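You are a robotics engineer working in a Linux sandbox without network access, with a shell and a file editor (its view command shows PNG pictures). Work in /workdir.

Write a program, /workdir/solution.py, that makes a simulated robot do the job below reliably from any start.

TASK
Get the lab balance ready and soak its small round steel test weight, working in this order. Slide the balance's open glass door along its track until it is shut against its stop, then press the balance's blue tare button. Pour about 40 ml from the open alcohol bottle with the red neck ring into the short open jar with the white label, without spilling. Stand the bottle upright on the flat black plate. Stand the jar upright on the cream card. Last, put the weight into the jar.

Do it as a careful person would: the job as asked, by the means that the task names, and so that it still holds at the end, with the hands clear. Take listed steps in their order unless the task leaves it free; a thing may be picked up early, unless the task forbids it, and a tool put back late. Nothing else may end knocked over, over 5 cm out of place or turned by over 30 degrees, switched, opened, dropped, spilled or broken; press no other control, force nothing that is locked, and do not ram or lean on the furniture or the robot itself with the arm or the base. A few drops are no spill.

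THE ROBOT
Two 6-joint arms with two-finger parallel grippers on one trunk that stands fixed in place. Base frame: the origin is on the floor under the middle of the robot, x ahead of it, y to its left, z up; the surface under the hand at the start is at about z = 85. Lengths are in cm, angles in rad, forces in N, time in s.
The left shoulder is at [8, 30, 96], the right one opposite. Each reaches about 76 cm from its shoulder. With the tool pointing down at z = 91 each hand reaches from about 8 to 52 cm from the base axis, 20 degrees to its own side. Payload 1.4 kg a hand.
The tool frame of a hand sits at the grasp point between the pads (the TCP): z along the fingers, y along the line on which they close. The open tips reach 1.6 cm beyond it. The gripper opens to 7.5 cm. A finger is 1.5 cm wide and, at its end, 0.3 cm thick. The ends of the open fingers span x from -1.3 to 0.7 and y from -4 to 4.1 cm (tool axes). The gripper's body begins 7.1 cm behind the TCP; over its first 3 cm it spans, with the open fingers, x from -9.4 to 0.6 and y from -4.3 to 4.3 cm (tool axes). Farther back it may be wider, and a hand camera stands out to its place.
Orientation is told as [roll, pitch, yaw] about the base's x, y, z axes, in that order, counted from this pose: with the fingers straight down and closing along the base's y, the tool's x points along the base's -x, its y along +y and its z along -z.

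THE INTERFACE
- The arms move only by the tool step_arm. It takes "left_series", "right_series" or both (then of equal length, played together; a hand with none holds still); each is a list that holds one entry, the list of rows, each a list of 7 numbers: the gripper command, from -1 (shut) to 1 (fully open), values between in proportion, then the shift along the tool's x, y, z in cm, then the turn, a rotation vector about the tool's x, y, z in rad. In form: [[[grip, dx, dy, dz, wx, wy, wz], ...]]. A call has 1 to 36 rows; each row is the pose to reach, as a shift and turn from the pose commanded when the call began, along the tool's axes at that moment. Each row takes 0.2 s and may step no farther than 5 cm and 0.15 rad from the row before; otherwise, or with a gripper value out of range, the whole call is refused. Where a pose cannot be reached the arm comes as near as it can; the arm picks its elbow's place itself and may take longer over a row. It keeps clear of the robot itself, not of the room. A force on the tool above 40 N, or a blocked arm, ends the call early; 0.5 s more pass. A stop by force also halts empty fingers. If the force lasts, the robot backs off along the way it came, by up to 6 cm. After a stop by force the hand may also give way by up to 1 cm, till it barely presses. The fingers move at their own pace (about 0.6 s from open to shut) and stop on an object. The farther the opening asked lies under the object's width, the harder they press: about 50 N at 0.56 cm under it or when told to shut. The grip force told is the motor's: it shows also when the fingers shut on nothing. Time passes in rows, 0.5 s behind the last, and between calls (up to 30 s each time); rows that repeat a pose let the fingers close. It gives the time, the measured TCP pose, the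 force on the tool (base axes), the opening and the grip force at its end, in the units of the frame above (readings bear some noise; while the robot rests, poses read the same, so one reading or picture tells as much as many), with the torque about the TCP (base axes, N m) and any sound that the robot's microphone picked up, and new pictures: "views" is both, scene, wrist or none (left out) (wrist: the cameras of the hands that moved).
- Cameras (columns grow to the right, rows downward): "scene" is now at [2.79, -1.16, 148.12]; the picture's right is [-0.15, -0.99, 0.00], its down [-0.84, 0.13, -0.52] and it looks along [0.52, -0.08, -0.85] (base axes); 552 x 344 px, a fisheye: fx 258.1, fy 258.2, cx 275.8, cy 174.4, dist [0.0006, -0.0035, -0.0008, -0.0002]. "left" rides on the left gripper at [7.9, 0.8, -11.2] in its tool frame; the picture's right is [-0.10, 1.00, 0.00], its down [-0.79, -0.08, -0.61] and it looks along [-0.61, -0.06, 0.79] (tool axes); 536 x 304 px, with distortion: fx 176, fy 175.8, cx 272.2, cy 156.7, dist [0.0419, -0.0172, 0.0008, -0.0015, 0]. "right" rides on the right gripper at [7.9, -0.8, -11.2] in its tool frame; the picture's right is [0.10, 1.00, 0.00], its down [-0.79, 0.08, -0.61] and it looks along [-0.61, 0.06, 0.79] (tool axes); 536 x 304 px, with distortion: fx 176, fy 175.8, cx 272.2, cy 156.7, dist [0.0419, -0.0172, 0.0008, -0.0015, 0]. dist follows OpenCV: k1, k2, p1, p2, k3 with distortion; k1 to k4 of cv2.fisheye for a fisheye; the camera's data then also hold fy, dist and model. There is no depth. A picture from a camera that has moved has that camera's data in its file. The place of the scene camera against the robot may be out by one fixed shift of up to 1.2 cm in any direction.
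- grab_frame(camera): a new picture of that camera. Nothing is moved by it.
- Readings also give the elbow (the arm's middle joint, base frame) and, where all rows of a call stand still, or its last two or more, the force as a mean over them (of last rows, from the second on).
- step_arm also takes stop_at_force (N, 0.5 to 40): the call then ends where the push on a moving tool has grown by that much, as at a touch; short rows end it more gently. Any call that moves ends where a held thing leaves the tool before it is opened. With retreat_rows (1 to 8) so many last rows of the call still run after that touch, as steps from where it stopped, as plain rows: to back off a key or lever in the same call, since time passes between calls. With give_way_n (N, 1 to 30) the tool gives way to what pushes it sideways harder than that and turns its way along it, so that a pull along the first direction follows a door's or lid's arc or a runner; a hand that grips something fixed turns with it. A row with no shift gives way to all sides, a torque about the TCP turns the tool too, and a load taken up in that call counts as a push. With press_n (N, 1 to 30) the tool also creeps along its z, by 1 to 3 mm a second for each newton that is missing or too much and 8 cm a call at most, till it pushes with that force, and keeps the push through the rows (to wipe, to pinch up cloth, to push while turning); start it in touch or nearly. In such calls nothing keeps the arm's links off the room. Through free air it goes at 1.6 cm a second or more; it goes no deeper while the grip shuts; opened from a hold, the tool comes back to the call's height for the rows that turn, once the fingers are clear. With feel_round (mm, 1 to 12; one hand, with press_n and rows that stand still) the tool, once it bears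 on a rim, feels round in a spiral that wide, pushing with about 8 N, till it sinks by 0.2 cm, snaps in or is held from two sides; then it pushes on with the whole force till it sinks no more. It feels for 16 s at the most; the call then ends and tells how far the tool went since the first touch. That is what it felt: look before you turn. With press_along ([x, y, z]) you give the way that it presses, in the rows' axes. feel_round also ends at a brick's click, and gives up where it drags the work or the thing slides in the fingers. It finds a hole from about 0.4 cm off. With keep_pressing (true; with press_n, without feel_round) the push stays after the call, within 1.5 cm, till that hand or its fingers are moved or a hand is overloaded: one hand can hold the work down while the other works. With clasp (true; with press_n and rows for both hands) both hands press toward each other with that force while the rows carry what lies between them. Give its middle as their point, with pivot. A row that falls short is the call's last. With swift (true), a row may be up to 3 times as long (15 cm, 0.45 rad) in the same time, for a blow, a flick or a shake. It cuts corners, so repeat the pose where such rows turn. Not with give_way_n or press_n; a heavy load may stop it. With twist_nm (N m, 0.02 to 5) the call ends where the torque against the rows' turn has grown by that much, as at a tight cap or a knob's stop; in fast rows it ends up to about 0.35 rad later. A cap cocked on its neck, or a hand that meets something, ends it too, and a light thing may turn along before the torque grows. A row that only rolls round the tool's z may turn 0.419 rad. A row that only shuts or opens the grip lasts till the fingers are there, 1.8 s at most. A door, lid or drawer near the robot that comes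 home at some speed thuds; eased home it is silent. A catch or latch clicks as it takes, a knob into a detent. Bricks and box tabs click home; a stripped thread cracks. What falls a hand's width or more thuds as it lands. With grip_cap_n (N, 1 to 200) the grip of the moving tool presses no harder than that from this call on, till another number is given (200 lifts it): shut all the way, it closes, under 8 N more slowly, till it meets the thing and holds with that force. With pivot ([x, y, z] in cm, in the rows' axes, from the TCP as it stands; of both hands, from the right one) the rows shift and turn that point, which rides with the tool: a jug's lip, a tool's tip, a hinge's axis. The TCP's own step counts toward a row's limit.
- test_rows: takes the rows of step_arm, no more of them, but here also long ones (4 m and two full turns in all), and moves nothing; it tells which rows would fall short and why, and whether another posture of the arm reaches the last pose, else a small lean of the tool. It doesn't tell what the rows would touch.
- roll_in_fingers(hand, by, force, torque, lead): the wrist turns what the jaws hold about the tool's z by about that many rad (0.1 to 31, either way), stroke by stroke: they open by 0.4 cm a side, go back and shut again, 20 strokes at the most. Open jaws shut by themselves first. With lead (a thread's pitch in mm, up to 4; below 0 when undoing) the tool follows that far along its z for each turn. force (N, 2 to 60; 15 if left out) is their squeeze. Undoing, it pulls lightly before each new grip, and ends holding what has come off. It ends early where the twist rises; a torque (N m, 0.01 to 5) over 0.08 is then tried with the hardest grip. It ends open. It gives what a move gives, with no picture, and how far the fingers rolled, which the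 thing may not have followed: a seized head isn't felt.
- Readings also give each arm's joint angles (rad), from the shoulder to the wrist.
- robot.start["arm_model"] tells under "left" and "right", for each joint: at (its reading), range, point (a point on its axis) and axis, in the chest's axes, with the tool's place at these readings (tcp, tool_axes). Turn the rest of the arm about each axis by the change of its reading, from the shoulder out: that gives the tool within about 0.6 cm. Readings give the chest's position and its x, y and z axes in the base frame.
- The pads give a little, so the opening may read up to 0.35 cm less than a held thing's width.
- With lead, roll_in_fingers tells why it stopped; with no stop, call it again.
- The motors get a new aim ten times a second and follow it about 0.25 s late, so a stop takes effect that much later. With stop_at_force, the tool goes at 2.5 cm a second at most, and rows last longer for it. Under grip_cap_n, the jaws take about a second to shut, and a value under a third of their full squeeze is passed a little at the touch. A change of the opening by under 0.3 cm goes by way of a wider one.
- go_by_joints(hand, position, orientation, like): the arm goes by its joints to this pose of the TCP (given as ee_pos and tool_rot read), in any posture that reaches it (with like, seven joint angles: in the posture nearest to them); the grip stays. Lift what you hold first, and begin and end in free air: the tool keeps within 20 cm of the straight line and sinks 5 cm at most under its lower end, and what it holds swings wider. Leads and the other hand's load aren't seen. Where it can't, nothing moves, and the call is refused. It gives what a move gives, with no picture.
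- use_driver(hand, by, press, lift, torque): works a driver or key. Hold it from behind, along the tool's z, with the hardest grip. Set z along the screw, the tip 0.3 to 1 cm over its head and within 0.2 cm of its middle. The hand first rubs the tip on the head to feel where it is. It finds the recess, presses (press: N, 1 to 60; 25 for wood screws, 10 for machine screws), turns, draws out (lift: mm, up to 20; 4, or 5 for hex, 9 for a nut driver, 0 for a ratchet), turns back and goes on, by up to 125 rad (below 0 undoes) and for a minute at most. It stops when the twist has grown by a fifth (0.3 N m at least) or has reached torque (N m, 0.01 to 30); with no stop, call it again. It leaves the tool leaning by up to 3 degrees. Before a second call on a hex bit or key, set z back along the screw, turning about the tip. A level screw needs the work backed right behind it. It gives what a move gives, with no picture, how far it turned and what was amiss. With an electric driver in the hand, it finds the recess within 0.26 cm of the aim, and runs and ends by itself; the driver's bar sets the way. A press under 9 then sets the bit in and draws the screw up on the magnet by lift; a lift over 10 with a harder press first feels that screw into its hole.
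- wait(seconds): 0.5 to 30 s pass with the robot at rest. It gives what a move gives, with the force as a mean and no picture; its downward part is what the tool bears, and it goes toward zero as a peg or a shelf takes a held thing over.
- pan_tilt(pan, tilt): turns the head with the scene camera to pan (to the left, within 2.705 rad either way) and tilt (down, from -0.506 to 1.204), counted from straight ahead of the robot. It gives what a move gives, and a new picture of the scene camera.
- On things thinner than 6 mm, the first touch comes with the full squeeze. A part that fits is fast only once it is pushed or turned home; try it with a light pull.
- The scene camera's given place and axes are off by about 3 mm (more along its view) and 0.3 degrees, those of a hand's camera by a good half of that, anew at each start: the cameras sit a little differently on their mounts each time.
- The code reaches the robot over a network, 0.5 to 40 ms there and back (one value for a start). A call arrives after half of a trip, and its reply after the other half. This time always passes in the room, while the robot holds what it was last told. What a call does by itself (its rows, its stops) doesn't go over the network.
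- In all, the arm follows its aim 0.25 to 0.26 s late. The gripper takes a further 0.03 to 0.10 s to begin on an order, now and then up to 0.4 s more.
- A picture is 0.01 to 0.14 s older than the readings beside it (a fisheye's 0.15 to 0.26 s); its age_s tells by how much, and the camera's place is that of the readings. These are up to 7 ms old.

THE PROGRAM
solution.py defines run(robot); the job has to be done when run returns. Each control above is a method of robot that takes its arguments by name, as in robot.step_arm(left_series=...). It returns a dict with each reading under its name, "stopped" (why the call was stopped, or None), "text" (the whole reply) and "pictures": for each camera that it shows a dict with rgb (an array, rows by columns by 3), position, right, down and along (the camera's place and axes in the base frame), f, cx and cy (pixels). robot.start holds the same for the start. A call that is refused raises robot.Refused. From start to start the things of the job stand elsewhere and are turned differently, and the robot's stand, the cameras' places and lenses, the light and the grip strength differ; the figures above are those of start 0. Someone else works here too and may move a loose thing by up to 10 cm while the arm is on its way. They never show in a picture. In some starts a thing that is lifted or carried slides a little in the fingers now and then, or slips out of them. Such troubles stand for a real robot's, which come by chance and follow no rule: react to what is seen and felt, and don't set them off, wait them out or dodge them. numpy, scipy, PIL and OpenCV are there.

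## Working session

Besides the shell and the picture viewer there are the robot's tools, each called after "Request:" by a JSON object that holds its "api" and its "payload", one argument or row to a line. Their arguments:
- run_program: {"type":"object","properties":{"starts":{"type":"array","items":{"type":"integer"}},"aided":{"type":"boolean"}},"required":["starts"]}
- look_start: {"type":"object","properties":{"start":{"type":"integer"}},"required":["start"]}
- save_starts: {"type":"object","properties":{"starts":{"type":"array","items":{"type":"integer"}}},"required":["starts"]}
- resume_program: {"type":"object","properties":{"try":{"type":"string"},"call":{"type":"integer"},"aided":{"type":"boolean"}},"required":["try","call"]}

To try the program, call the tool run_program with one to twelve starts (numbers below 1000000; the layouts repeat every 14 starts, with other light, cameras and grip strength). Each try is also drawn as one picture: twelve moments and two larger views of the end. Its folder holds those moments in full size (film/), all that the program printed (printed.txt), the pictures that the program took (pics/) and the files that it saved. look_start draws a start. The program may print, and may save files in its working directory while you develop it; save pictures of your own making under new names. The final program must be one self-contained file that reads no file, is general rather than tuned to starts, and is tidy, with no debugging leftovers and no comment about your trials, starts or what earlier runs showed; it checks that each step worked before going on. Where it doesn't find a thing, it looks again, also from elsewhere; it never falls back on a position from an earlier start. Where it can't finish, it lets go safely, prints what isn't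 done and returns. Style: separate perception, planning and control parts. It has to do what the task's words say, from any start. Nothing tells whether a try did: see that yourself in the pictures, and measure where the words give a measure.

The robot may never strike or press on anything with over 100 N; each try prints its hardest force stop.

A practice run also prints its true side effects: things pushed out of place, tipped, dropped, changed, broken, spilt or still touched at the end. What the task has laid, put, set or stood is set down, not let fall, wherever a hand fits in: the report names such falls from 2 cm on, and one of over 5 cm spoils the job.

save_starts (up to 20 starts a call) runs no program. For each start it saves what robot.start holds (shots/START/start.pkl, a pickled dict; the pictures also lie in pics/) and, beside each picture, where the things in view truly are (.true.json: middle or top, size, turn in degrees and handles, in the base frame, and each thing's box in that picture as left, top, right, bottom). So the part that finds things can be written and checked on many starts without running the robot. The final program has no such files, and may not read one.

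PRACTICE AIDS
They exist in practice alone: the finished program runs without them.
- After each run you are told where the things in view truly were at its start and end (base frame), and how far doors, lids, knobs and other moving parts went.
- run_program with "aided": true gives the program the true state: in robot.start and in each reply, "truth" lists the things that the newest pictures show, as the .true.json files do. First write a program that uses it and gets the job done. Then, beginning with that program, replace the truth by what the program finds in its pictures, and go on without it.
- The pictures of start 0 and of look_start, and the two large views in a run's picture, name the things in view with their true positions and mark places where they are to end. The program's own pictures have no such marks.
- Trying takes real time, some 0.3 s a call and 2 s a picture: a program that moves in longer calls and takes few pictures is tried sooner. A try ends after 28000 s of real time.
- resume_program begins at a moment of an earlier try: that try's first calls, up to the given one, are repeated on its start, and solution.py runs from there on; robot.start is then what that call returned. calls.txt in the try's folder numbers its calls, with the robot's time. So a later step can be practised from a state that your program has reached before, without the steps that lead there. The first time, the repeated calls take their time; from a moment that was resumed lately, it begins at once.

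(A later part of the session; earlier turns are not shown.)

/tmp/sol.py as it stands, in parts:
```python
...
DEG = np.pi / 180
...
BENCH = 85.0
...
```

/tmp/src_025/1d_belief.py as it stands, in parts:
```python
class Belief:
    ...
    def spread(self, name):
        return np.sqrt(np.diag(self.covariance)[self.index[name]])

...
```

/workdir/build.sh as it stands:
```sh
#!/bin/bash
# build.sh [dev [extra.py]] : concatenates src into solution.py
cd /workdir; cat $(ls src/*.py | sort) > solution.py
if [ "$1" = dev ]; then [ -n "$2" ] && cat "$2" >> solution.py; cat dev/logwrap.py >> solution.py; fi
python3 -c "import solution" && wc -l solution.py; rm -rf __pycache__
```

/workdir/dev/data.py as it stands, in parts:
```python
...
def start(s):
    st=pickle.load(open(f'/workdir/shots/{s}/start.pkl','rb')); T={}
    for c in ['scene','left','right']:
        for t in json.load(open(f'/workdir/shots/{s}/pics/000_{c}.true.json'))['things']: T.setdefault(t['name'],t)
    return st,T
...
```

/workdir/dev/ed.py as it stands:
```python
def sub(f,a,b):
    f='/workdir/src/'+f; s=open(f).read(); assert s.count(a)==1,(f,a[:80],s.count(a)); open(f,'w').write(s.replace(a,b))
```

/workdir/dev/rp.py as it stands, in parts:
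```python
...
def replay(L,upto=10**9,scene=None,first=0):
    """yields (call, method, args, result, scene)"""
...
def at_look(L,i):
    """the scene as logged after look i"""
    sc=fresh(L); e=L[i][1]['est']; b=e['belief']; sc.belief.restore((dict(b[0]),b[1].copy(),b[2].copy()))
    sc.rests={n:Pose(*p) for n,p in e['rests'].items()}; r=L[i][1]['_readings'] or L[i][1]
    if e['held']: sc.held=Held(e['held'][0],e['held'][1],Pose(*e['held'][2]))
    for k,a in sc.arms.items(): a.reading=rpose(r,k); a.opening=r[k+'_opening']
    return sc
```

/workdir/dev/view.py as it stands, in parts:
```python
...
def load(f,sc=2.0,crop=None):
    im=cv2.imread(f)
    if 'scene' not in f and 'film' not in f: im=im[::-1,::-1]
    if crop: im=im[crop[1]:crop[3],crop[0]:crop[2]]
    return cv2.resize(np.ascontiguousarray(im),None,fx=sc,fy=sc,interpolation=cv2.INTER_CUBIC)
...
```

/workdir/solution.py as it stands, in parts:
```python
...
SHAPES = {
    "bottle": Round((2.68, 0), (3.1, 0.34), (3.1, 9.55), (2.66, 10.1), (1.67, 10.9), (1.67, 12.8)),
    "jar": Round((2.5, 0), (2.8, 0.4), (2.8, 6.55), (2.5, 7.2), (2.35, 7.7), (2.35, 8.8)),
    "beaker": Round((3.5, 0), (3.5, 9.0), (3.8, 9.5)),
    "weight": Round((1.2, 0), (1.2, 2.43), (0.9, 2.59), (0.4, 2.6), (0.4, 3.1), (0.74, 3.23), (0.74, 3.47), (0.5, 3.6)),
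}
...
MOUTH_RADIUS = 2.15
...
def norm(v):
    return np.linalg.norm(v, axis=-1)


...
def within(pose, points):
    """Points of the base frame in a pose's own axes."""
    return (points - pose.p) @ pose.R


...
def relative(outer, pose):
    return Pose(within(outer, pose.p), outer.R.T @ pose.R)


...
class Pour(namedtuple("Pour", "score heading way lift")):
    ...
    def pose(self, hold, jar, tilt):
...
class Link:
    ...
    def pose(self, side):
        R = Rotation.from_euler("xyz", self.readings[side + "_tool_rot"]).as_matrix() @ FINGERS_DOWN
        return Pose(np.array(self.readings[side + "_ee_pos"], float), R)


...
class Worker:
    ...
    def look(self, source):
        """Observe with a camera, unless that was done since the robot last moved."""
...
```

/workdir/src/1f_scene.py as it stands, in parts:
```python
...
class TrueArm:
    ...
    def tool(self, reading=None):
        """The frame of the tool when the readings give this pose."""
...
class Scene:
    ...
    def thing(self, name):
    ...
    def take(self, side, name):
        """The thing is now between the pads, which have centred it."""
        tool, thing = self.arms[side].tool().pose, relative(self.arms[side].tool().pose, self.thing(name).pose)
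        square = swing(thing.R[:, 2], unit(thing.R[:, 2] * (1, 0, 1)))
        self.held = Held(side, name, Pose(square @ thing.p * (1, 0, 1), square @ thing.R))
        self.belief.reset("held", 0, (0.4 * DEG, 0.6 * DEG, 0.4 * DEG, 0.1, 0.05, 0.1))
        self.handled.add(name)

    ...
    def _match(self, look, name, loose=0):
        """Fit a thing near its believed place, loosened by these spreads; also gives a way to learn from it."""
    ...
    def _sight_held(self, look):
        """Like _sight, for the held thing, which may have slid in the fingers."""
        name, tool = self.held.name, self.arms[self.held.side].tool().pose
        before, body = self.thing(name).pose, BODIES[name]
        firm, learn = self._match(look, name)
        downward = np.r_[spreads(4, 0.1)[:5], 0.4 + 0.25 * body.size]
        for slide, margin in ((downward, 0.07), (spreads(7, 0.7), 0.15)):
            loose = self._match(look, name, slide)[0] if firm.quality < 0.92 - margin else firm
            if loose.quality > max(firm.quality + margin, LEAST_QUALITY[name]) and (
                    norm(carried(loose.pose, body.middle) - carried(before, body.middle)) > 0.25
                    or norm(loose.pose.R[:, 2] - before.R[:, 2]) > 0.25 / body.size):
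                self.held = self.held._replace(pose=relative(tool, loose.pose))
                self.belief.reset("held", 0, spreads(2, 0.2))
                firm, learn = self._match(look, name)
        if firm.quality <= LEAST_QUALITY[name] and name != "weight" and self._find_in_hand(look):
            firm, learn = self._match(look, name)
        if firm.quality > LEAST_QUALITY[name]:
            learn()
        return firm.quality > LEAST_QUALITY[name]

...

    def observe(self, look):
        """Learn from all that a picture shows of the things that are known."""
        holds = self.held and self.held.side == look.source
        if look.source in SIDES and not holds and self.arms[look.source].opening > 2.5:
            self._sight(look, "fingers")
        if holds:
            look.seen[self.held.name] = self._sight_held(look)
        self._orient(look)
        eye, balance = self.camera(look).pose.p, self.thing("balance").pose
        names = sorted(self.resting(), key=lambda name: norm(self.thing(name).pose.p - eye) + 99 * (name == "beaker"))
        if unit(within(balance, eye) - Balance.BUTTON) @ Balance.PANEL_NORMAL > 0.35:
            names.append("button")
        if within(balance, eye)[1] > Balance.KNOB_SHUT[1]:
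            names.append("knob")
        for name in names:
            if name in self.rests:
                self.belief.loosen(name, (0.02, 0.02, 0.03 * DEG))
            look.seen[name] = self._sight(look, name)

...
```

```bash
cd /workdir/dev; export MALLOC_TRIM_THRESHOLD_=1000000000 MALLOC_MMAP_THRESHOLD_=1000000000; cp -r ../src src_031; python3 - <<'E'
from ed import sub
sub('/workdir/src/1f_scene.py','''        firm, learn = self._match(look, name)
        downward =''','''        firm, learn = self._match(look, name)
        if firm.shown < 0.45:
            return None
        downward =''')
E
cat ed.py; cat lib.py | head -20; cat ../src/1c_edges.py
```

```text
def sub(f,a,b):
    f='/workdir/src/'+f; s=open(f).read(); assert s.count(a)==1,(f,a[:80],s.count(a)); open(f,'w').write(s.replace(a,b))
import os; os.environ['OMP_NUM_THREADS']=os.environ['OPENBLAS_NUM_THREADS']='1'
import sys,time,json,pickle,glob,os
_here=os.path.dirname(__file__)
_src=''
for f in sorted(os.listdir('/workdir/src')):
    if f.endswith('.py'): _src+=open('/workdir/src/'+f).read()
open('/tmp/sol%d'%os.getpid(),'w').write(_src); os.rename('/tmp/sol%d'%os.getpid(),'/tmp/sol.py')
sys.path.insert(0,'/tmp')
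from sol import *
from L import loadlog,pics,img
from view import grid
NAMES={'bottle':'alcohol bottle','jar':'nozzle tip jar','beaker':'lab beaker','weight':'test weight','plate':'black shim plate','card':'lot card'}
def readings(r): return r['_readings'] or r
def pose_of(r,side):
    r=readings(r); return Pose(np.array(r[side+'_ee_pos'],float),Rotation.from_euler('xyz',r[side+'_tool_rot']).as_matrix()@FINGERS_DOWN)
np.set_printoptions(precision=2,suppress=True,linewidth=200)
cv2.setNumThreads(1)


def sample(image, pixels):
    """The image's values at these places, interpolated."""
    flat = np.float32(pixels).reshape(-1, 2)
    padded = np.resize(flat, (-(-len(flat) // 1024), 1024, 2))
    values = cv2.remap(image, padded, None, cv2.INTER_LINEAR, borderMode=cv2.BORDER_REPLICATE)
    return values.reshape((-1,) + image.shape[2:])[:len(flat)].reshape(pixels.shape[:-1] + image.shape[2:])


class Edges:
    """The edges in a picture."""

    DIRECTIONS = 12
    FAINT = 0.02

    def __init__(self, view):
        self.view = view
        smooth = cv2.GaussianBlur(np.float32(view.rgb), (0, 0), 0.7)
        self.tones = np.sqrt(smooth / smooth.mean())
        self.slopes = [cv2.Scharr(self.tones, cv2.CV_32F, *order) / 32 for order in ((1, 0), (0, 1))]
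        self.maps = {}

    def _strength(self, across, along):
        """From 0 to 1: how clear an edge is, from the slopes of the tones across and along it."""
        clear = np.maximum(across - 1.2 * along, 0)
        return clear / (clear + self.FAINT)

    def _map(self, direction):
        """For each pixel, how near it is to an edge that faces this way, less the chance of that."""
        if direction not in self.maps:
            angle = direction * np.pi / self.DIRECTIONS
            c, s = float(np.cos(angle)), float(np.sin(angle))
            across, along = (norm(a * self.slopes[0] + b * self.slopes[1]) for a, b in ((c, s), (-s, c)))
            beside = [cv2.warpAffine(across, np.array([[1, 0, k * c], [0, 1, k * s]]), across.shape[::-1])
                      for k in (-1, 1)]
            crests = self._strength(across, along) * (across >= np.maximum(*beside))
            near = cv2.GaussianBlur(cv2.dilate(crests, np.ones((2, 2), np.uint8)), (0, 0), 0.8)
            self.maps[direction] = near - 0.7 * cv2.blur(near, (11, 11))
        return self.maps[direction]

    def nearness(self, pixels, normals):
        """How well each of several placings (the first axis of pixels) of an outline lies on edges."""
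        directions = np.round(np.arctan2(normals[:, 1], normals[:, 0]) / np.pi * self.DIRECTIONS) % self.DIRECTIONS
        return sum(sample(self._map(k), pixels[:, directions == k] + 0.5).sum(1)
                   for k in np.unique(directions)) / len(normals)

    def beside(self, pixels, normals, reach):
        """For each pixel, how far along its normal the likeliest edge lies, and how clear it is."""
        steps = np.arange(-reach - 0.5, reach + 0.6, 0.5)
        tangents = normals[:, ::-1] * (1, -1)
        line = pixels[:, None] + steps[:, None] * normals[:, None]
        strip = line[:, :, None] + np.array([-1, 0, 1])[:, None] * tangents[:, None, None]
        slopes = np.stack([sample(slope, strip).mean(2) for slope in self.slopes], -1)
        across, along = (norm(np.einsum("nscd,nd->nsc", slopes, axis)) for axis in (normals, tangents))
        before, here, after = across[:, :-2], across[:, 1:-1], across[:, 2:]
        strength = self._strength(across, along)[:, 1:-1] * ((here >= before) & (here > after))
        offsets = steps[1:-1] + 0.25 * (after - before) / np.maximum(2 * here - before - after, 1e-6)
        best = (strength * np.exp(-(steps[1:-1] / reach) ** 2)).argmax(1)[:, None]
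        strength, offsets = (np.take_along_axis(x, best, 1)[:, 0] for x in (strength, offsets))
        return np.where(strength > 0, offsets, 0), strength

    def segments(self):
        """The ends of the straight pieces of edge."""
        grey = np.uint8(np.clip(self.tones.mean(2) ** 2 * 100, 0, 255))
        found = cv2.createLineSegmentDetector(cv2.LSD_REFINE_STD, 1.0, 0.6, 1.0).detect(grey)[0]
        ends = np.zeros((0, 2, 2)) if found is None else found.reshape(-1, 2, 2)
        return ends[(norm(ends[:, 0] - ends[:, 1]) > 12) & self.view.shows(ends.mean(1), 4)]


Match = namedtuple("Match", "pose quality shown information pull")


class OutlineFit:
    """Fits a body's outline to a picture's edges. A move is a turn about the body's middle and a shift."""

    def __init__(self, edges, camera, body, pose, hidden):
        self.edges, self.camera, self.body, self.pose, self.hidden = edges, camera, body, pose, hidden
        self.view, self.middle = edges.view, carried(pose, body.middle)
        self.scale = self.view.focal[0] / norm(self.middle - camera.p)

    def _pixels(self, points):
        return self.view.pixels(within(self.camera, points))

    def _moved(self, move):
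        turn = rot(move[:3])
        return Pose(self.middle + move[3:] + turn @ (self.pose.p - self.middle), turn @ self.pose.R)

    def _outline(self, pose, spacing):
        """The visible points of the outline, their pixels and normals, and the share that is visible."""
        count = int(np.clip(self.scale * self.body.size * (5 + 4 * len(self.body.rings)) / spacing, 40, 600 / spacing))
        points, tangents = self.body.outline(within(pose, self.camera.p), count)
        points, tangents = carried(pose, points), tangents @ pose.R.T
        pixels = self._pixels(points)
        shown = self.view.shows(pixels, 4) & ~self.hidden(points)
        along = unit(self._pixels(points + 0.01 * tangents) - pixels + 1e-9)
        return points[shown], pixels[shown], along[shown, ::-1] * (1, -1), shown.mean()

    def _search(self, covariance):
        """The likeliest of the shifts that the covariance allows."""
        points, _, normals, _ = self._outline(self.pose, 5)
        if len(points) < 10:
            return np.zeros(6)
        frame = swing(UP, unit(self.middle - self.camera.p))
        spread = frame.T @ covariance[3:, 3:] @ frame
        steps = np.array([1, 1, min(norm(self.middle - self.camera.p) / self.body.size, 5)]) * 1.5 / self.scale
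        counts = np.minimum(3 * np.sqrt(np.diag(spread)) / steps, 60).astype(int)
        shifts = np.stack(np.meshgrid(*[np.arange(-n, n + 1) * s for n, s in zip(counts, steps)]), -1).reshape(-1, 3)
        odds = (shifts @ np.linalg.inv(spread + np.diag(steps ** 2) / 9) * shifts).sum(1)
        shifts, odds = shifts[odds < 10] @ frame.T, odds[odds < 10]
        scores = np.concatenate([self.edges.nearness(self._pixels(points + part[:, None]), normals)
                                 for part in np.array_split(shifts, len(shifts) // 3000 + 1)])
        return np.r_[0, 0, 0, shifts[(scores - 0.006 * odds).argmax()]]

    def match(self, covariance):
        """Where the body shows, near its expected pose, and what that tells about the move."""
        move, prior = self._search(covariance), np.linalg.inv(covariance)
        for reach in (3, 3, 2.5, 2, 2, 1.5):
            points, pixels, normals, shown = self._outline(self._moved(move), 2.5)
            if len(points) < 10:
                return Match(self.pose, 0.0, 0.0, None, None)
            offsets, strength = self.edges.beside(pixels, normals, reach)
            gains = np.stack([((self._pixels(points + 0.01 * axis) - pixels) * normals).sum(1) / 0.01
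                              for axis in np.eye(3)], -1)
            gains = np.c_[np.cross(points - self.middle - move[3:], gains), gains]
            noise = 0.6 + 0.5 * self.body.error * self.scale
            weights = strength / (1 + (offsets / reach * 2.5) ** 2) ** 2 / noise ** 2 * min(1, 40 / len(points))
            information = gains.T @ (gains * weights[:, None])
            pull = gains.T @ (weights * offsets) + information @ move
            move = np.linalg.solve(prior + information, pull)
        quality = np.mean(np.minimum(strength * 3, 1) * np.exp(-(offsets / 1.2) ** 2))
        return Match(self._moved(move), quality, shown, information, pull)


def fit_directions(ends, directions, covariance, view, camera):
    """What straight pieces of edge tell about the camera's turn, given directions that lines have.

    The unknowns are the camera's turn and, for each level direction, its turn about the vertical.
    """
    rays, lengths = view.sights(ends) @ camera.R.T, norm(ends[:, 0] - ends[:, 1])
    planes, middles = unit(np.cross(rays[:, 0], rays[:, 1])), unit(rays.sum(1))
    owners = np.r_[-1, np.repeat(np.arange(len(directions)), 2)]
    lines = np.array([UP] + [compass(heading + k * np.pi / 2) for heading in directions for k in (0, 1)])
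    slant = np.sqrt(np.maximum(1 - (lines @ middles.T) ** 2, 0.05))
    misses = lines @ planes.T / slant
    gains = np.cross(planes[None], lines[:, None]) / slant[..., None]
    gains = np.concatenate([gains, -gains[..., 2:] * (owners[:, None, None] == np.arange(len(directions)))], -1)
    noise = np.hypot(0.25 * DEG, 0.35 / lengths)
    sizes, axes = np.linalg.eigh(covariance)
    grid = lattice(*[np.linspace(-3.5, 3.5, 17)] * 3)
    moves = grid[norm(grid) < 3.6] * np.sqrt(sizes[-3:]) @ axes[:, -3:].T
    wide, prior, index = np.sqrt(sizes[-1]) * 0.22, np.linalg.inv(covariance), np.arange(len(ends))

    def support(moves, extra):
        nearest = np.abs(misses + np.einsum("dsk,mk->mds", gains, moves)).min(1)
        return (np.exp(-0.5 * nearest ** 2 / (noise ** 2 + extra ** 2)) @ np.minimum(lengths, 80)
                * np.exp(-0.015 * (moves @ prior * moves).sum(1)))

    results = []
    for move in moves[np.argsort(-support(moves, wide))[:24]]:
        for extra in wide * np.array([1.2, 0.8, 0.4, 0.2, 0, 0]):
            line = np.abs(misses + gains @ move).argmin(0)
            gain, miss, spread = gains[line, index], misses[line, index], noise ** 2 + extra ** 2
            weights = 0.5 / spread / (1 + (miss + gain @ move) ** 2 / spread / 2) ** 3
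            information, pull = gain.T @ (gain * weights[:, None]), -gain.T @ (weights * miss)
            move = np.linalg.solve(prior + information, pull)
        results.append((support(move[None], 0)[0], information, pull))
    return max(results, key=lambda result: result[0])[1:]Traceback (most recent call last):
  File "<stdin>", line 2, in <module>
  File "/workdir/dev/ed.py", line 2, in sub
    f='/workdir/src/'+f; s=open(f).read(); assert s.count(a)==1,(f,a[:80],s.count(a)); open(f,'w').write(s.replace(a,b))
                           ~~~~^^^
FileNotFoundError: [Errno 2] No such file or directory: '/workdir/src//workdir/src/1f_scene.py'
```

```bash
cd /workdir/dev; export MALLOC_TRIM_THRESHOLD_=1000000000 MALLOC_MMAP_THRESHOLD_=1000000000; python3 - <<'E'
from ed import sub
sub('1f_scene.py','''        firm, learn = self._match(look, name)
        downward =''','''        firm, learn = self._match(look, name)
        if firm.shown < 0.45:
            return None
        downward =''')
E
cat > s11.py <<'E'
# replay: held weight's pose in the tool at each look
from rp import *
for run in sys.argv[1:]:
    L=load(run); first=[i for i,(t,r,a) in enumerate(L) if 'soak' in t and r.get('est') and r['est']['held']][0]
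    sc=at_look(L,first); out=[]
    for i,name,a,res,sc in replay(L,scene=sc,first=first+1):
        if name=='observe' and sc.held:
            q=sc.thing('weight').pose; out.append('%s:%.1f@%.1f'%({True:'+',False:'!',None:'?'}[a[0].seen.get('weight')],np.arccos(min(q.R[2,2],1))/DEG,q.p[2]-BENCH))
        if name=='forget': break
    print(run,' '.join(out))
E
python3 s11.py 031_start119 031_start110 031_start120 028_start105 2>&1 | tail
```

```text
  File "/tmp/sol.py", line 1117, in find_moved
    self.find(look, name, self.thing(name).pose.p, 4.0 if by_hand else 14.0)
    ~~~~~~~~~^^^^^^^^^^^^^^^^^^^^^^^^^^^^^^^^^^^^^^^^^^^^^^^^^^^^^^^^^^^^^^^
  File "/tmp/sol.py", line 1086, in find
    feet = self._possible(look, name, bench_grid(np.array([35.0, 0, 0]), 80, template.step) if around is None
                          else bench_grid(around, radius, template.step))
  File "/tmp/sol.py", line 1072, in _possible
    feet = feet[self.bench.holds(feet, 2.5)]
                ^^^^^^^^^^^^^^^^
AttributeError: 'NoneType' object has no attribute 'holds'
```

```bash
cd /workdir; cat src/1a_camera.py src/1d_belief.py src/1e_colours.py
```

```text
# ======================================================================================
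# Perception
# ======================================================================================

class View:
    """A picture with the lens and the pose of the camera that took it."""

    def __init__(self, picture):
        self.rgb = np.ascontiguousarray(picture["rgb"])
        self.size = np.array(self.rgb.shape[1::-1])
        axes = np.array([picture["right"], picture["down"], picture["along"]], float).T
        self.pose = Pose(np.array(picture["position"], float), rot(rotvec(axes)))
        self.focal = np.array([picture["f"], picture.get("fy", picture["f"])])
        self.centre = np.array([picture["cx"], picture["cy"]])
        self.lens = np.array(picture["dist"], float)
        self.fisheye = picture["model"] == "fisheye"

    def pixels(self, seen):
        """Where points that are given in the camera's own axes show in the picture."""
        x, y, z, k = seen[..., 0], seen[..., 1], seen[..., 2], self.lens
        if self.fisheye:
            r = np.hypot(x, y) + 1e-9
            angle = np.arctan2(r, z)
            gain = angle * np.polyval([k[3], k[2], k[1], k[0], 1], angle ** 2) / r
            return np.stack([x * gain, y * gain], -1) * self.focal + self.centre
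        x, y = x / np.maximum(z, 0.01), y / np.maximum(z, 0.01)
        r2 = np.minimum(x * x + y * y, 3.6)
        gain = np.polyval([k[4], k[1], k[0], 1], r2) + 2 * np.clip(k[2] * y + k[3] * x, -0.02, 0.02)
        return np.stack([x * gain + k[3] * r2, y * gain + k[2] * r2], -1) * self.focal + self.centre

    def sights(self, pixels):
        """The directions, in the camera's own axes, in which these pixels look."""
        flat = ((np.asarray(pixels, float) - self.centre) / self.focal).reshape(-1, 1, 2)
        if self.fisheye:
            flat = cv2.fisheye.undistortPoints(flat, np.eye(3), self.lens)
        else:
            flat = cv2.undistortPointsIter(flat, np.eye(3), self.lens, None, None, (3, 20, 1e-6))
        return unit(np.c_[flat.reshape(-1, 2), np.ones(len(flat))]).reshape(np.shape(pixels)[:-1] + (3,))

    def shows(self, pixels, margin=2):
        return ((pixels >= margin) & (pixels <= self.size - 1 - margin)).all(-1)


class Belief:
    """A Kalman filter over named groups of unknowns."""

    def __init__(self):
        self.index, self.mean, self.covariance = {}, np.zeros(0), np.zeros((0, 0))

    def __getitem__(self, name):
        return self.mean[self.index[name]]

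    def __contains__(self, name):
        return name in self.index

    def spread(self, name):
        return np.sqrt(np.diag(self.covariance)[self.index[name]])

    def copy(self):
        return dict(self.index), self.mean.copy(), self.covariance.copy()

    def restore(self, copy):
        self.index, self.mean, self.covariance = copy

    def reset(self, name, mean, spread):
        """Start a group anew."""
        if name not in self.index:
            self.index[name] = slice(len(self.mean), len(self.mean) + len(spread))
            self.mean, self.covariance = np.pad(self.mean, (0, len(spread))), np.pad(self.covariance, (0, len(spread)))
        self.loosen(name, spread, keep=0.0)
        self.mean[self.index[name]] = mean

    def loosen(self, name, spread, keep=1.0):
        """Let a group have changed by chance; keep is the share of its value that stays."""
        part = self.index[name]
        keep = np.broadcast_to(keep, len(spread))
        self.mean[part] *= keep
        self.covariance[part] *= keep[:, None]
        self.covariance[:, part] *= keep
        self.covariance[part, part] += np.diag(np.square(spread))

    def gains(self, effects):
        """A matrix from all unknowns to some quantity, from (name, rows of effects) pairs."""
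        matrix = np.zeros((len(effects[0][1][0]), len(self.mean)))
        for name, rows in effects:
            matrix[:, self.index[name]] += np.transpose(rows)
        return matrix

    def motions(self, effects, point):
        """The gains of a frame's turn and of the shift of this point on it."""
        gains = self.gains(effects)
        gains[3:] += np.cross(gains[:3].T, point).T
        return gains

    def about(self, gains):
        return gains @ self.covariance @ gains.T

    def learn(self, gains, information, pull, doubt):
        """Take in a measurement of gains @ change, with a further error of covariance doubt."""
        covariance = self.about(gains) + doubt
        blend = self.covariance @ gains.T @ np.linalg.inv(np.eye(len(pull)) + information @ covariance)
        self.mean = self.mean + blend @ pull
        self.covariance = self.covariance - blend @ information @ gains @ self.covariance
        self.covariance = (self.covariance + self.covariance.T) / 2


# A pose, and for each unknown that it depends on, the motions (turn, shift of the origin) that it causes.
Frame = namedtuple("Frame", "pose effects")


def turns(point, axes):
    return np.c_[axes, np.cross(point, axes)]


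def slides(axes):
    return np.c_[np.zeros_like(axes), axes]


def ramp(x, low, high):
    return np.clip((x - low) / (high - low), 0, 1)


def bench_grid(middle, radius, step):
    offsets = np.arange(-radius, radius + step / 2, step)
    grid = np.stack(np.meshgrid(offsets, offsets, [0.0], indexing="ij"), -1).reshape(-1, 3)
    return level(middle) + UP * BENCH + grid[norm(grid) <= radius]


def colour_classes(view, camera):
    """How much each pixel looks like each material, judged against the bench's blue mat."""
    logs = np.log(np.float32(view.rgb) + 6)
    pixels = view.pixels(within(camera, bench_grid(np.array([52.0, 0, 0]), 45, 1.0)))
    seen = sample(logs, pixels[view.shows(pixels)] if view.shows(pixels).sum() > 50 else pixels)
    seen = seen[seen.mean(1) >= np.percentile(seen.mean(1), 30)]
    blueness = seen[:, 2] - seen[:, 0]
    mat = np.median(seen[blueness >= np.percentile(blueness, 65)], 0)
    for _ in range(3):
        mat = np.average(seen, 0, np.exp(-(norm(seen - mat) / 0.15) ** 2) + 1e-9)
    red, green, blue = np.moveaxis(np.float32(logs - mat), 2, 0)
    light, warmth, tint = (red + green + blue) / 3, red - blue, green - (red + blue) / 2
    plain = ramp(abs(tint + 0.02), 0.14, 0.08)
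    grey = ramp(warmth, 0.08, 0.22) * plain
    return {"mat": ramp(abs(warmth), 0.2, 0.08) * plain * ramp(light, -0.6, -0.35) * ramp(light, 0.35, 0.2),
            "cream": ramp(warmth, 0.38, 0.47) * ramp(light, 0.1, 0.35) * plain,
            "dark": ramp(light, -0.6, -0.95),
            "grey": grey,
            "white": grey * ramp(light, -0.25, 0.05) * ramp(warmth, 0.55, 0.45),
            "steel": grey * ramp(light, 0.35, 0.15),
            "red": cv2.dilate(ramp(tint, -0.08, -0.2) * ramp(warmth, 0.3, 0.5), np.ones((2, 2), np.uint8)),
            "glint": ramp(norm(logs - cv2.medianBlur(logs, 5)), 0.04, 0.25)}


def round_about(radius, heights):
    """Points before and beside a round thing whose x axis faces the camera."""
    front = circle(radius, 0, 12)
    return np.vstack([front[front[:, 0] > 0.1], lattice([0], (-radius, radius), heights)])


def flat_template(name, material, least):
    x, y = np.array(FLATS[name][:2]) / 2
    inside = lattice(np.linspace(0.8 - x, x - 0.8, 5), np.linspace(0.8 - y, y - 0.8, 4), [0])
    outside = np.vstack([lattice(np.linspace(-x, x, 5), (-y - 1, y + 1), [0]),
                         lattice((-x - 1, x + 1), np.linspace(-y, y, 4), [0])])
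    return Template(1.5, 180, least, [(material, 0.7, inside), (material, -0.6, outside), ("clear", 0.3, outside)])


# A search pattern: its step in cm, the turns to try in degrees (0: it faces the camera), the least
# score of a find, and (material, weight, points) for what the picture should show.
Template = namedtuple("Template", "step span least marks")
TEMPLATES = {
    "balance": Template(2.0, 360, 0.75, [
        ("white", 0.3, lattice(np.linspace(-14, 14, 8), (-8, 0, 8), [3])),
        ("white", 0.25, lattice([-14], (-8, 0, 8), (12, 20, 28))),
        ("white", 0.15, np.vstack([lattice([6], (-10.2, 10.2), (14, 18, 22, 26, 30))])),
        ("white", -0.2, np.vstack([circle(2.5, 10.1, 6) + (-2.6, 0, 0), lattice([-14], (-6, 6), [36])])),
        ("mat", 0.3, np.vstack([lattice(np.linspace(-14, 16, 7), [13], [0]), lattice([19.5], (-6, 0, 6, 11), [0])]))]),
    "card": flat_template("card", "cream", 0.65),
    "plate": flat_template("plate", "dark", 0.8),
    "bottle": Template(0.8, 0, 0.75, [
        ("red", 0.6, circle(1.85, 11, 12)), ("red", -0.3, lattice([0], [0], (7, 11))),
        ("grey", 0.35, lattice([0], (-2, 0, 2), (0.5, 2.5, 4.5, 6.5))), ("clear", 0.2, round_about(4.2, (0, 2, 4)))]),
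    "jar": Template(0.8, 0, 0.85, [
        ("white", 0.35, circle(2.45, 7.35, 12)), ("grey", 0.4, lattice([0.8], (-2, 0, 2), (0, 1.5, 3))),
        ("clear", 0.4, round_about(3.9, (0, 2, 4, 6))), ("red", -0.3, circle(1.85, 11, 12))]),
    "beaker": Template(0.8, 0, 0.75, [
        ("glint", 0.5, circle(3.7, 9.5, 16)), ("glint", 0.4, circle(3.2, 0.2, 12)),
        ("mat", 0.4, lattice([0], (-2, 0, 2), (5, 9.5))), ("clear", 0.2, round_about(4.8, (0, 3, 6)))]),
    "weight": Template(0.5, 0, 0.8, [
        ("steel", 0.6, lattice([0], (-0.6, 0, 0.6), (0.3, 1.2, 2.1))),
        ("clear", 0.5, np.vstack([round_about(2.5, (0, 2, 4)), [(-2, 0, 4.5)]])),
        ("steel", -0.4, np.vstack([round_about(2.5, (0, 2, 4)), [(-2, 0, 4.5)]]))]),
}


def template_scores(view, camera, classes, template, places):
    """How well a template fits at each place (x, y, yaw)."""
    feet = np.c_[places[:, :2], np.full(len(places), BENCH)]
    yaws = places[:, 2] if template.span else np.arctan2(*(camera.p - feet).T[1::-1])
    frames = np.float32(camera.R.T @ rot(yaws[:, None] * UP))
    origins, scores = np.float32(within(camera, feet)), 0
    for material, weight, points in template.marks:
        pixels = view.pixels(origins[:, None] + np.float32(points) @ np.swapaxes(frames, 1, 2))
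        scores = scores + weight * (sample(classes[material], pixels) * view.shows(pixels)).mean(1)
    return scores


def likely_places(view, camera, classes, template, feet, count=6):
    """The few places (x, y, yaw) near these feet where a template fits best, with their scores."""
    feet = feet[view.shows(view.pixels(within(camera, feet)), 0)]
    if not len(feet):
        return []
    places = np.vstack([np.c_[feet[:, :2], np.full(len(feet), yaw * DEG)] for yaw in range(0, template.span or 1, 12)])
    scores = np.concatenate([template_scores(view, camera, classes, template, part)
                             for part in np.array_split(places, len(places) // 20000 + 1)])
    nearby = lattice(*[np.linspace(-1, 1, 7)] * 2, np.linspace(-1, 1, 7) if template.span else [0])
    found = []
    for _ in range(count):
        best = places[scores.argmax()]
        close = best + nearby * (template.step, template.step, 9 * DEG)
        fine = template_scores(view, camera, classes, template, close)
        found.append((close[fine.argmax()], fine.max()))
        scores[norm(places[:, :2] - best[:2]) < 3 * template.step + 1] = -1
    return found


def silhouette(view, camera, body, pose):
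    """Which pixels of a picture a body covers."""
    mask = np.zeros(view.rgb.shape[:2], np.uint8)
    for part in body.parts:
        seen = within(camera, carried(pose, part.corners))
        if (seen[:, 2] > 1).any():
            pixels = view.pixels(seen[seen[:, 2] > 1]).clip(-999, 999)
            cv2.fillConvexPoly(mask, cv2.convexHull(np.int32((16 * pixels).round())), 1, shift=4)
    return mask


def lying_place(view, camera, classes, place):
    """The place (x, y, yaw) near this one at which the lying weight would cover most steel and least mat."""
    evidence = np.float32(classes["grey"] - 0.6 * classes["clear"] - 0.4 * classes["mat"])
    foot, options = np.r_[place[:2], BENCH], [(0, place)]
    feet = bench_grid(foot, 1.5, 0.2)
    shifts = view.pixels(within(camera, feet + UP)) - view.pixels(within(camera, foot + UP))
    for yaw in np.arange(0, 360, 10) * DEG:
        pixels = np.argwhere(silhouette(view, camera, BODIES["weight"], joined(Pose(foot, rot(UP * yaw)), LYING)))
        if len(pixels):
            scores = sample(evidence, pixels[:, ::-1] + shifts[:, None]).sum(1)
            options.append((scores.max(), np.r_[feet[scores.argmax(), :2], yaw]))
    return max(options, key=lambda option: option[0])[1]


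def main_direction(edges, camera):
    """The level direction, within a quarter turn, that most straight edges have."""
    ends = edges.segments()
    rays = edges.view.sights(ends) @ camera.R.T
    planes = unit(np.cross(rays[:, 0], rays[:, 1]))
    headings, tried = np.arctan2(planes[:, 1], planes[:, 0]), np.arange(0, 90, 0.25) * DEG
    weights = norm(ends[:, 0] - ends[:, 1]) * (abs(planes[:, 2]) > 0.15)
    return tried[(np.exp(-(wrap(4 * (headings - tried[:, None])) / (6 * DEG)) ** 2) @ weights).argmax()]


def mat_corners(view, camera, classes):
    """Points round the large stretches of mat that a picture shows."""
    cells = np.moveaxis(np.indices(Clutter.CELLS[:2] + (1,)), 0, -1)[:, :, 0] + Clutter.LOW
    pixels = view.pixels(within(camera, cells))
    mat = ndimage.binary_opening((sample(classes["mat"], pixels) > 0.5) & view.shows(pixels), iterations=2)
    labels = ndimage.label(mat)[0]
    sizes = np.bincount(labels[mat], minlength=1)
    points = cells[sizes[labels] >= 0.25 * sizes.max()]
    return np.vstack([points - 5 * UP, points + 5 * UP])


def mat_bearing(view):
    """The direction from the robot to the middle of the mat."""
    corners = mat_corners(view, view.pose, colour_classes(view, view.pose))
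    return np.percentile(np.arctan2(corners[:, 1], corners[:, 0]), (2, 98)).mean()


class Clutter:
    """The room taken by whatever else stands on the mat: all that one picture cannot show to be free."""

    LOW, CELLS = np.array([10.0, -100.0, BENCH]), (100, 200, 36)

    def __init__(self, view, camera, classes, bench):
        cells = np.moveaxis(np.indices(self.CELLS), 0, -1) + self.LOW
        pixels = view.pixels(within(camera, cells))
        taken = (sample(classes["mat"], pixels) < 0.2) & view.shows(pixels)
        taken[..., 0] &= (sample(classes["clear"], pixels[:, :, 0]) < 0.2) & bench.holds(cells[:, :, 0], -2)
        self.distances = ndimage.distance_transform_edt(~np.minimum.accumulate(taken, 2))

    def distance(self, points):
        return ndimage.map_coordinates(self.distances, np.moveaxis(points - self.LOW, -1, 0), order=1, cval=50.0)
```

```bash
cd /workdir/dev; export MALLOC_TRIM_THRESHOLD_=1000000000 MALLOC_MMAP_THRESHOLD_=1000000000; sed -i 's/    sc=at_look(L,first); out=\[\]/    sc=at_look(L,first); out=[]; sc.find_moved=lambda look: None; sc.find=lambda *a,**k: None/' s11.py; python3 s11.py 031_start119 031_start110 031_start120 028_start105 2>&1 | tail; cd ..; ./build.sh dev
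```

```text
031_start119 +:0.6@2.2 +:0.3@2.3 +:0.1@2.1 +:0.2@10.2 +:0.2@9.0 +:0.2@6.8 +:0.1@7.1 !:5.1@4.9 +:3.8@5.6 ?:4.4@4.8 +:3.0@2.4 +:4.0@2.3 +:4.3@2.0 +:4.3@10.4 +:4.1@8.9 +:4.1@9.3 +:4.4@9.0 +:4.4@6.7 +:4.2@6.9 !:4.2@5.2
031_start110 +:0.4@2.5 +:0.2@2.2 +:0.1@2.1 +:0.5@10.2 +:0.6@9.9 +:0.2@10.3 +:0.1@8.9 !:0.2@6.8 ?:0.1@5.0
031_start120 +:2.7@2.3 +:1.0@2.2 +:0.4@2.2 ?:0.4@2.2 +:0.3@10.4 +:0.2@8.9 ?:0.6@6.8 ?:0.5@6.9 ?:0.1@5.2
028_start105 +:0.4@2.1 +:0.2@2.1 +:0.4@2.3 +:0.2@10.3 +:0.3@8.9 +:0.5@7.0 ?:0.4@4.9 ?:0.2@5.0
2491 solution.py
```

```bash
cd /workdir/dev; export MALLOC_TRIM_THRESHOLD_=1000000000 MALLOC_MMAP_THRESHOLD_=1000000000; python3 - <<'E'
from ed import sub
sub('1f_scene.py','''        if firm.shown < 0.45:
            return None
        downward =''','''        downward =''')
sub('1f_scene.py','''    def observe(self, look):
''','''    def _dipping(self):
        """Whether the held thing hangs in the jar, whose glass and label make its outline deceptive."""
        if self.held.name != "weight":
            return False
        foot = within(self.thing("jar").pose, self.thing("weight").pose.p)
        return norm(foot[:2]) < MOUTH_RADIUS and foot[2] < SHAPES["jar"].height - 0.8

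    def observe(self, look):
''')
sub('1f_scene.py','''        if holds:
            look.seen''','''        if holds and not self._dipping():
            look.seen''')
E
python3 s11.py 031_start119 031_start110 031_start120 028_start105 2>&1 | tail; cd ..; ./build.sh dev; grep -n "seen\[" solution.py | head -20
```

```text
031_start119 +:0.6@2.2 +:0.3@2.3 +:0.1@2.1 +:0.2@10.2 +:0.2@9.0 ?:0.2@6.8 ?:0.1@7.1 ?:0.9@5.3 ?:0.8@5.8 ?:0.2@5.0 +:7.2@2.4 +:7.1@2.3 +:6.9@2.0 +:6.4@10.3 +:5.8@8.8 +:6.1@9.3 +:6.0@9.0 ?:5.9@6.7 ?:5.9@6.9 ?:6.0@5.2
031_start110 +:0.4@2.5 +:0.2@2.2 +:0.1@2.1 +:0.5@10.2 +:0.6@9.9 +:0.2@10.3 +:0.1@8.9 ?:0.2@6.8 ?:0.1@5.0
031_start120 +:2.7@2.3 +:1.0@2.2 +:0.4@2.2 ?:0.4@2.2 +:0.3@10.4 +:0.2@8.9 ?:0.6@6.8 ?:0.5@6.9 ?:0.1@5.2
028_start105 +:0.4@2.1 +:0.2@2.1 +:0.4@2.3 +:0.2@10.3 +:0.3@8.9 ?:0.5@7.0 ?:0.4@4.9 ?:0.2@5.0
2496 solution.py
224:        x, y, z, k = seen[..., 0], seen[..., 1], seen[..., 2], self.lens
630:    seen = seen[seen.mean(1) >= np.percentile(seen.mean(1), 30)]
631:    blueness = seen[:, 2] - seen[:, 0]
632:    mat = np.median(seen[blueness >= np.percentile(blueness, 65)], 0)
727:        if (seen[:, 2] > 1).any():
728:            pixels = view.pixels(seen[seen[:, 2] > 1]).clip(-999, 999)
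1037:            look.seen[self.held.name] = self._sight_held(look)
1048:            look.seen[name] = self._sight(look, name)
1114:        look.seen[name] = True
1121:            if look.seen[name] is False and (name in ("bottle", "jar") if by_hand else name != "balance"):
1938:            if looks[-1].seen[name]:
1941:            if arm and looks[0].seen[name] is False and self.scene.find(looks[0], name, before):
1943:            elif any(look.seen[name] is False for look in looks):
```

```bash
cd /workdir; ./build.sh; python3 - <<'E'
import ast,re,collections
src=open('solution.py').read(); t=ast.parse(src)
words=collections.Counter(re.findall(r'[A-Za-z_][A-Za-z_0-9]*',src))
used=collections.Counter()
for n in ast.walk(t):
    if isinstance(n,ast.Name) and isinstance(n.ctx,ast.Load): used[n.id]+=1
    if isinstance(n,ast.Attribute) and isinstance(n.ctx,ast.Load): used[n.attr]+=1
for n in ast.walk(t):
    if isinstance(n,(ast.FunctionDef,ast.ClassDef)) and not used[n.name] and not n.name.startswith('__'): print('unused def',n.name,n.lineno)
    if isinstance(n,ast.Name) and isinstance(n.ctx,ast.Store) and not used[n.id] and n.id!='_': print('unused name',n.id,n.lineno)
    if isinstance(n,ast.Attribute) and isinstance(n.ctx,ast.Store) and not used[n.attr]: print('unused attr',n.attr,n.lineno)
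    if isinstance(n,(ast.Import,ast.ImportFrom)):
        for a in n.names:
            if not used[a.asname or a.name]: print('unused import',a.name)
    if isinstance(n,ast.FunctionDef):
        loads={m.id for m in ast.walk(n) if isinstance(m,ast.Name) and isinstance(m.ctx,ast.Load)}
        for a in n.args.args:
            if a.arg not in loads and a.arg not in('self','cls'): print('unused arg',n.name,a.arg)
        for m in ast.walk(n):
            if isinstance(m,ast.Name) and isinstance(m.ctx,ast.Store) and m.id not in loads and m.id!='_': print('unused local',n.name,m.id)
print([i+1 for i,l in enumerate(src.split('\n')) if len(l)>120])
E
grep -n "\.spread(\|print(\|open(\|truth\|pickle" solution.py; grep -n "^ *#" solution.py | grep -v "=====" | cut -c1-150
```

```text
2386 solution.py
unused def run 2371
unused local take tool
[]
2285:            print(f"About {poured:.0f} ml were poured, not {AMOUNT:.0f}.")
2382:        print(f"Stopped, as {failure}. Not done: {'; '.join(name for name, _ in steps)}.")
2386:        print(f"The hands may not be clear, as {failure}.")
27:# Shapes of the things
56:# The tilt at which the alcohol reaches the bottle's lip, and how much runs out with each further rad.
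86:# Poses and paths
206:# Perception
364:# How a thing rests on the bench: its pose against the spot where it is.
367:# The least share of its outline that must lie on edges for a thing to count as seen.
603:# A pose, and for each unknown that it depends on, the motions (turn, shift of the origin) that it causes.
663:# A search pattern: its step in cm, the turns to try in degrees (0: it faces the camera), the least
664:# score of a find, and (material, weight, points) for what the picture should show.
816:        # The readings are calibrated to give the tool's place, though not its turn, in the first posture.
973:            # The edges of glass and of bright steel tell little of a thing's size, and so of its range.
1082:            # Much else looks like a small grey blob, so keep to the hands' reach and to what was free mat.
1144:# Planning
1214:# Sections of a finger along the tool's z: z, x of its back edge, thickness in front and at the back.
1328:# How each thing is taken: the opening, the leans to try with what each costs, and the approach's length.
1454:        # The clutter also holds the room that is merely hidden, so it may be grazed as a last resort.
1679:# Control
1811:            # A strained arm would spring when the fingers open.
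1820:# The job
2104:            # The tips have met the weight's body instead of its head.
2342:            # From over the mouth, it can only have fallen into the jar.
```

```bash
cd /workdir/dev; python3 - <<'E'
from ed import sub
sub('1d_belief.py','''    def spread(self, name):
        return np.sqrt(np.diag(self.covariance)[self.index[name]])

''','')
sub('1f_scene.py','''        tool, thing = self.arms[side].tool().pose, relative(self.arms[side].tool().pose, self.thing(name).pose)
''','''        thing = relative(self.arms[side].tool().pose, self.thing(name).pose)
''')
E
cd ..; ./build.sh; python3 - <<'E'
import ast,re,collections
src=open('solution.py').read(); t=ast.parse(src)
attrs=collections.Counter(n.attr for n in ast.walk(t) if isinstance(n,ast.Attribute) and isinstance(n.ctx,ast.Load))
for c in t.body:
    if isinstance(c,ast.ClassDef):
        for f in c.body:
            if isinstance(f,ast.FunctionDef) and not attrs[f.name] and not f.name.startswith('__'): print('unused method',c.name,f.name)
            if isinstance(f,ast.Assign):
                for m in ast.walk(f.targets[0]):
                    if isinstance(m,ast.Name) and not attrs[m.id]: print('unused const',c.name,m.id)
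print([src[:m.start()].count('\n') for m in re.finditer(r'\n{4,}',src)], repr(src[-60:]), [i for i,l in enumerate(src.split('\n')) if l!=l.rstrip()])
E
grep -n "spread(" dev/logwrap.py
```

```text
2383 solution.py
[199] '        print(f"The hands may not be clear, as {failure}.")\n' []
```

```bash
cd /workdir; python3 - <<'E'
s=open('src/0_base.py').read().rstrip('\n')+'\n'; open('src/0_base.py','w').write(s)
E
./build.sh; sed -n 192,208p solution.py; python3 - <<'E'
import re
src=open('/workdir/solution.py').read(); print([src[:m.start()].count('\n') for m in re.finditer(r'\n{4,}',src)], 'dev logging' in src)
E
cp solution.py dev/final_032.py
```

```text
2381 solution.py


def circle(radius, height, count=24):
    a = np.arange(count) * 2 * np.pi / count
    return np.stack([radius * np.cos(a), radius * np.sin(a), np.full(count, height)], -1)


def lattice(xs, ys, zs):
    return np.array(list(product(xs, ys, zs)), float)


# ======================================================================================
# Perception
# ======================================================================================

class View:
    """A picture with the lens and the pose of the camera that took it."""
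[] False
```

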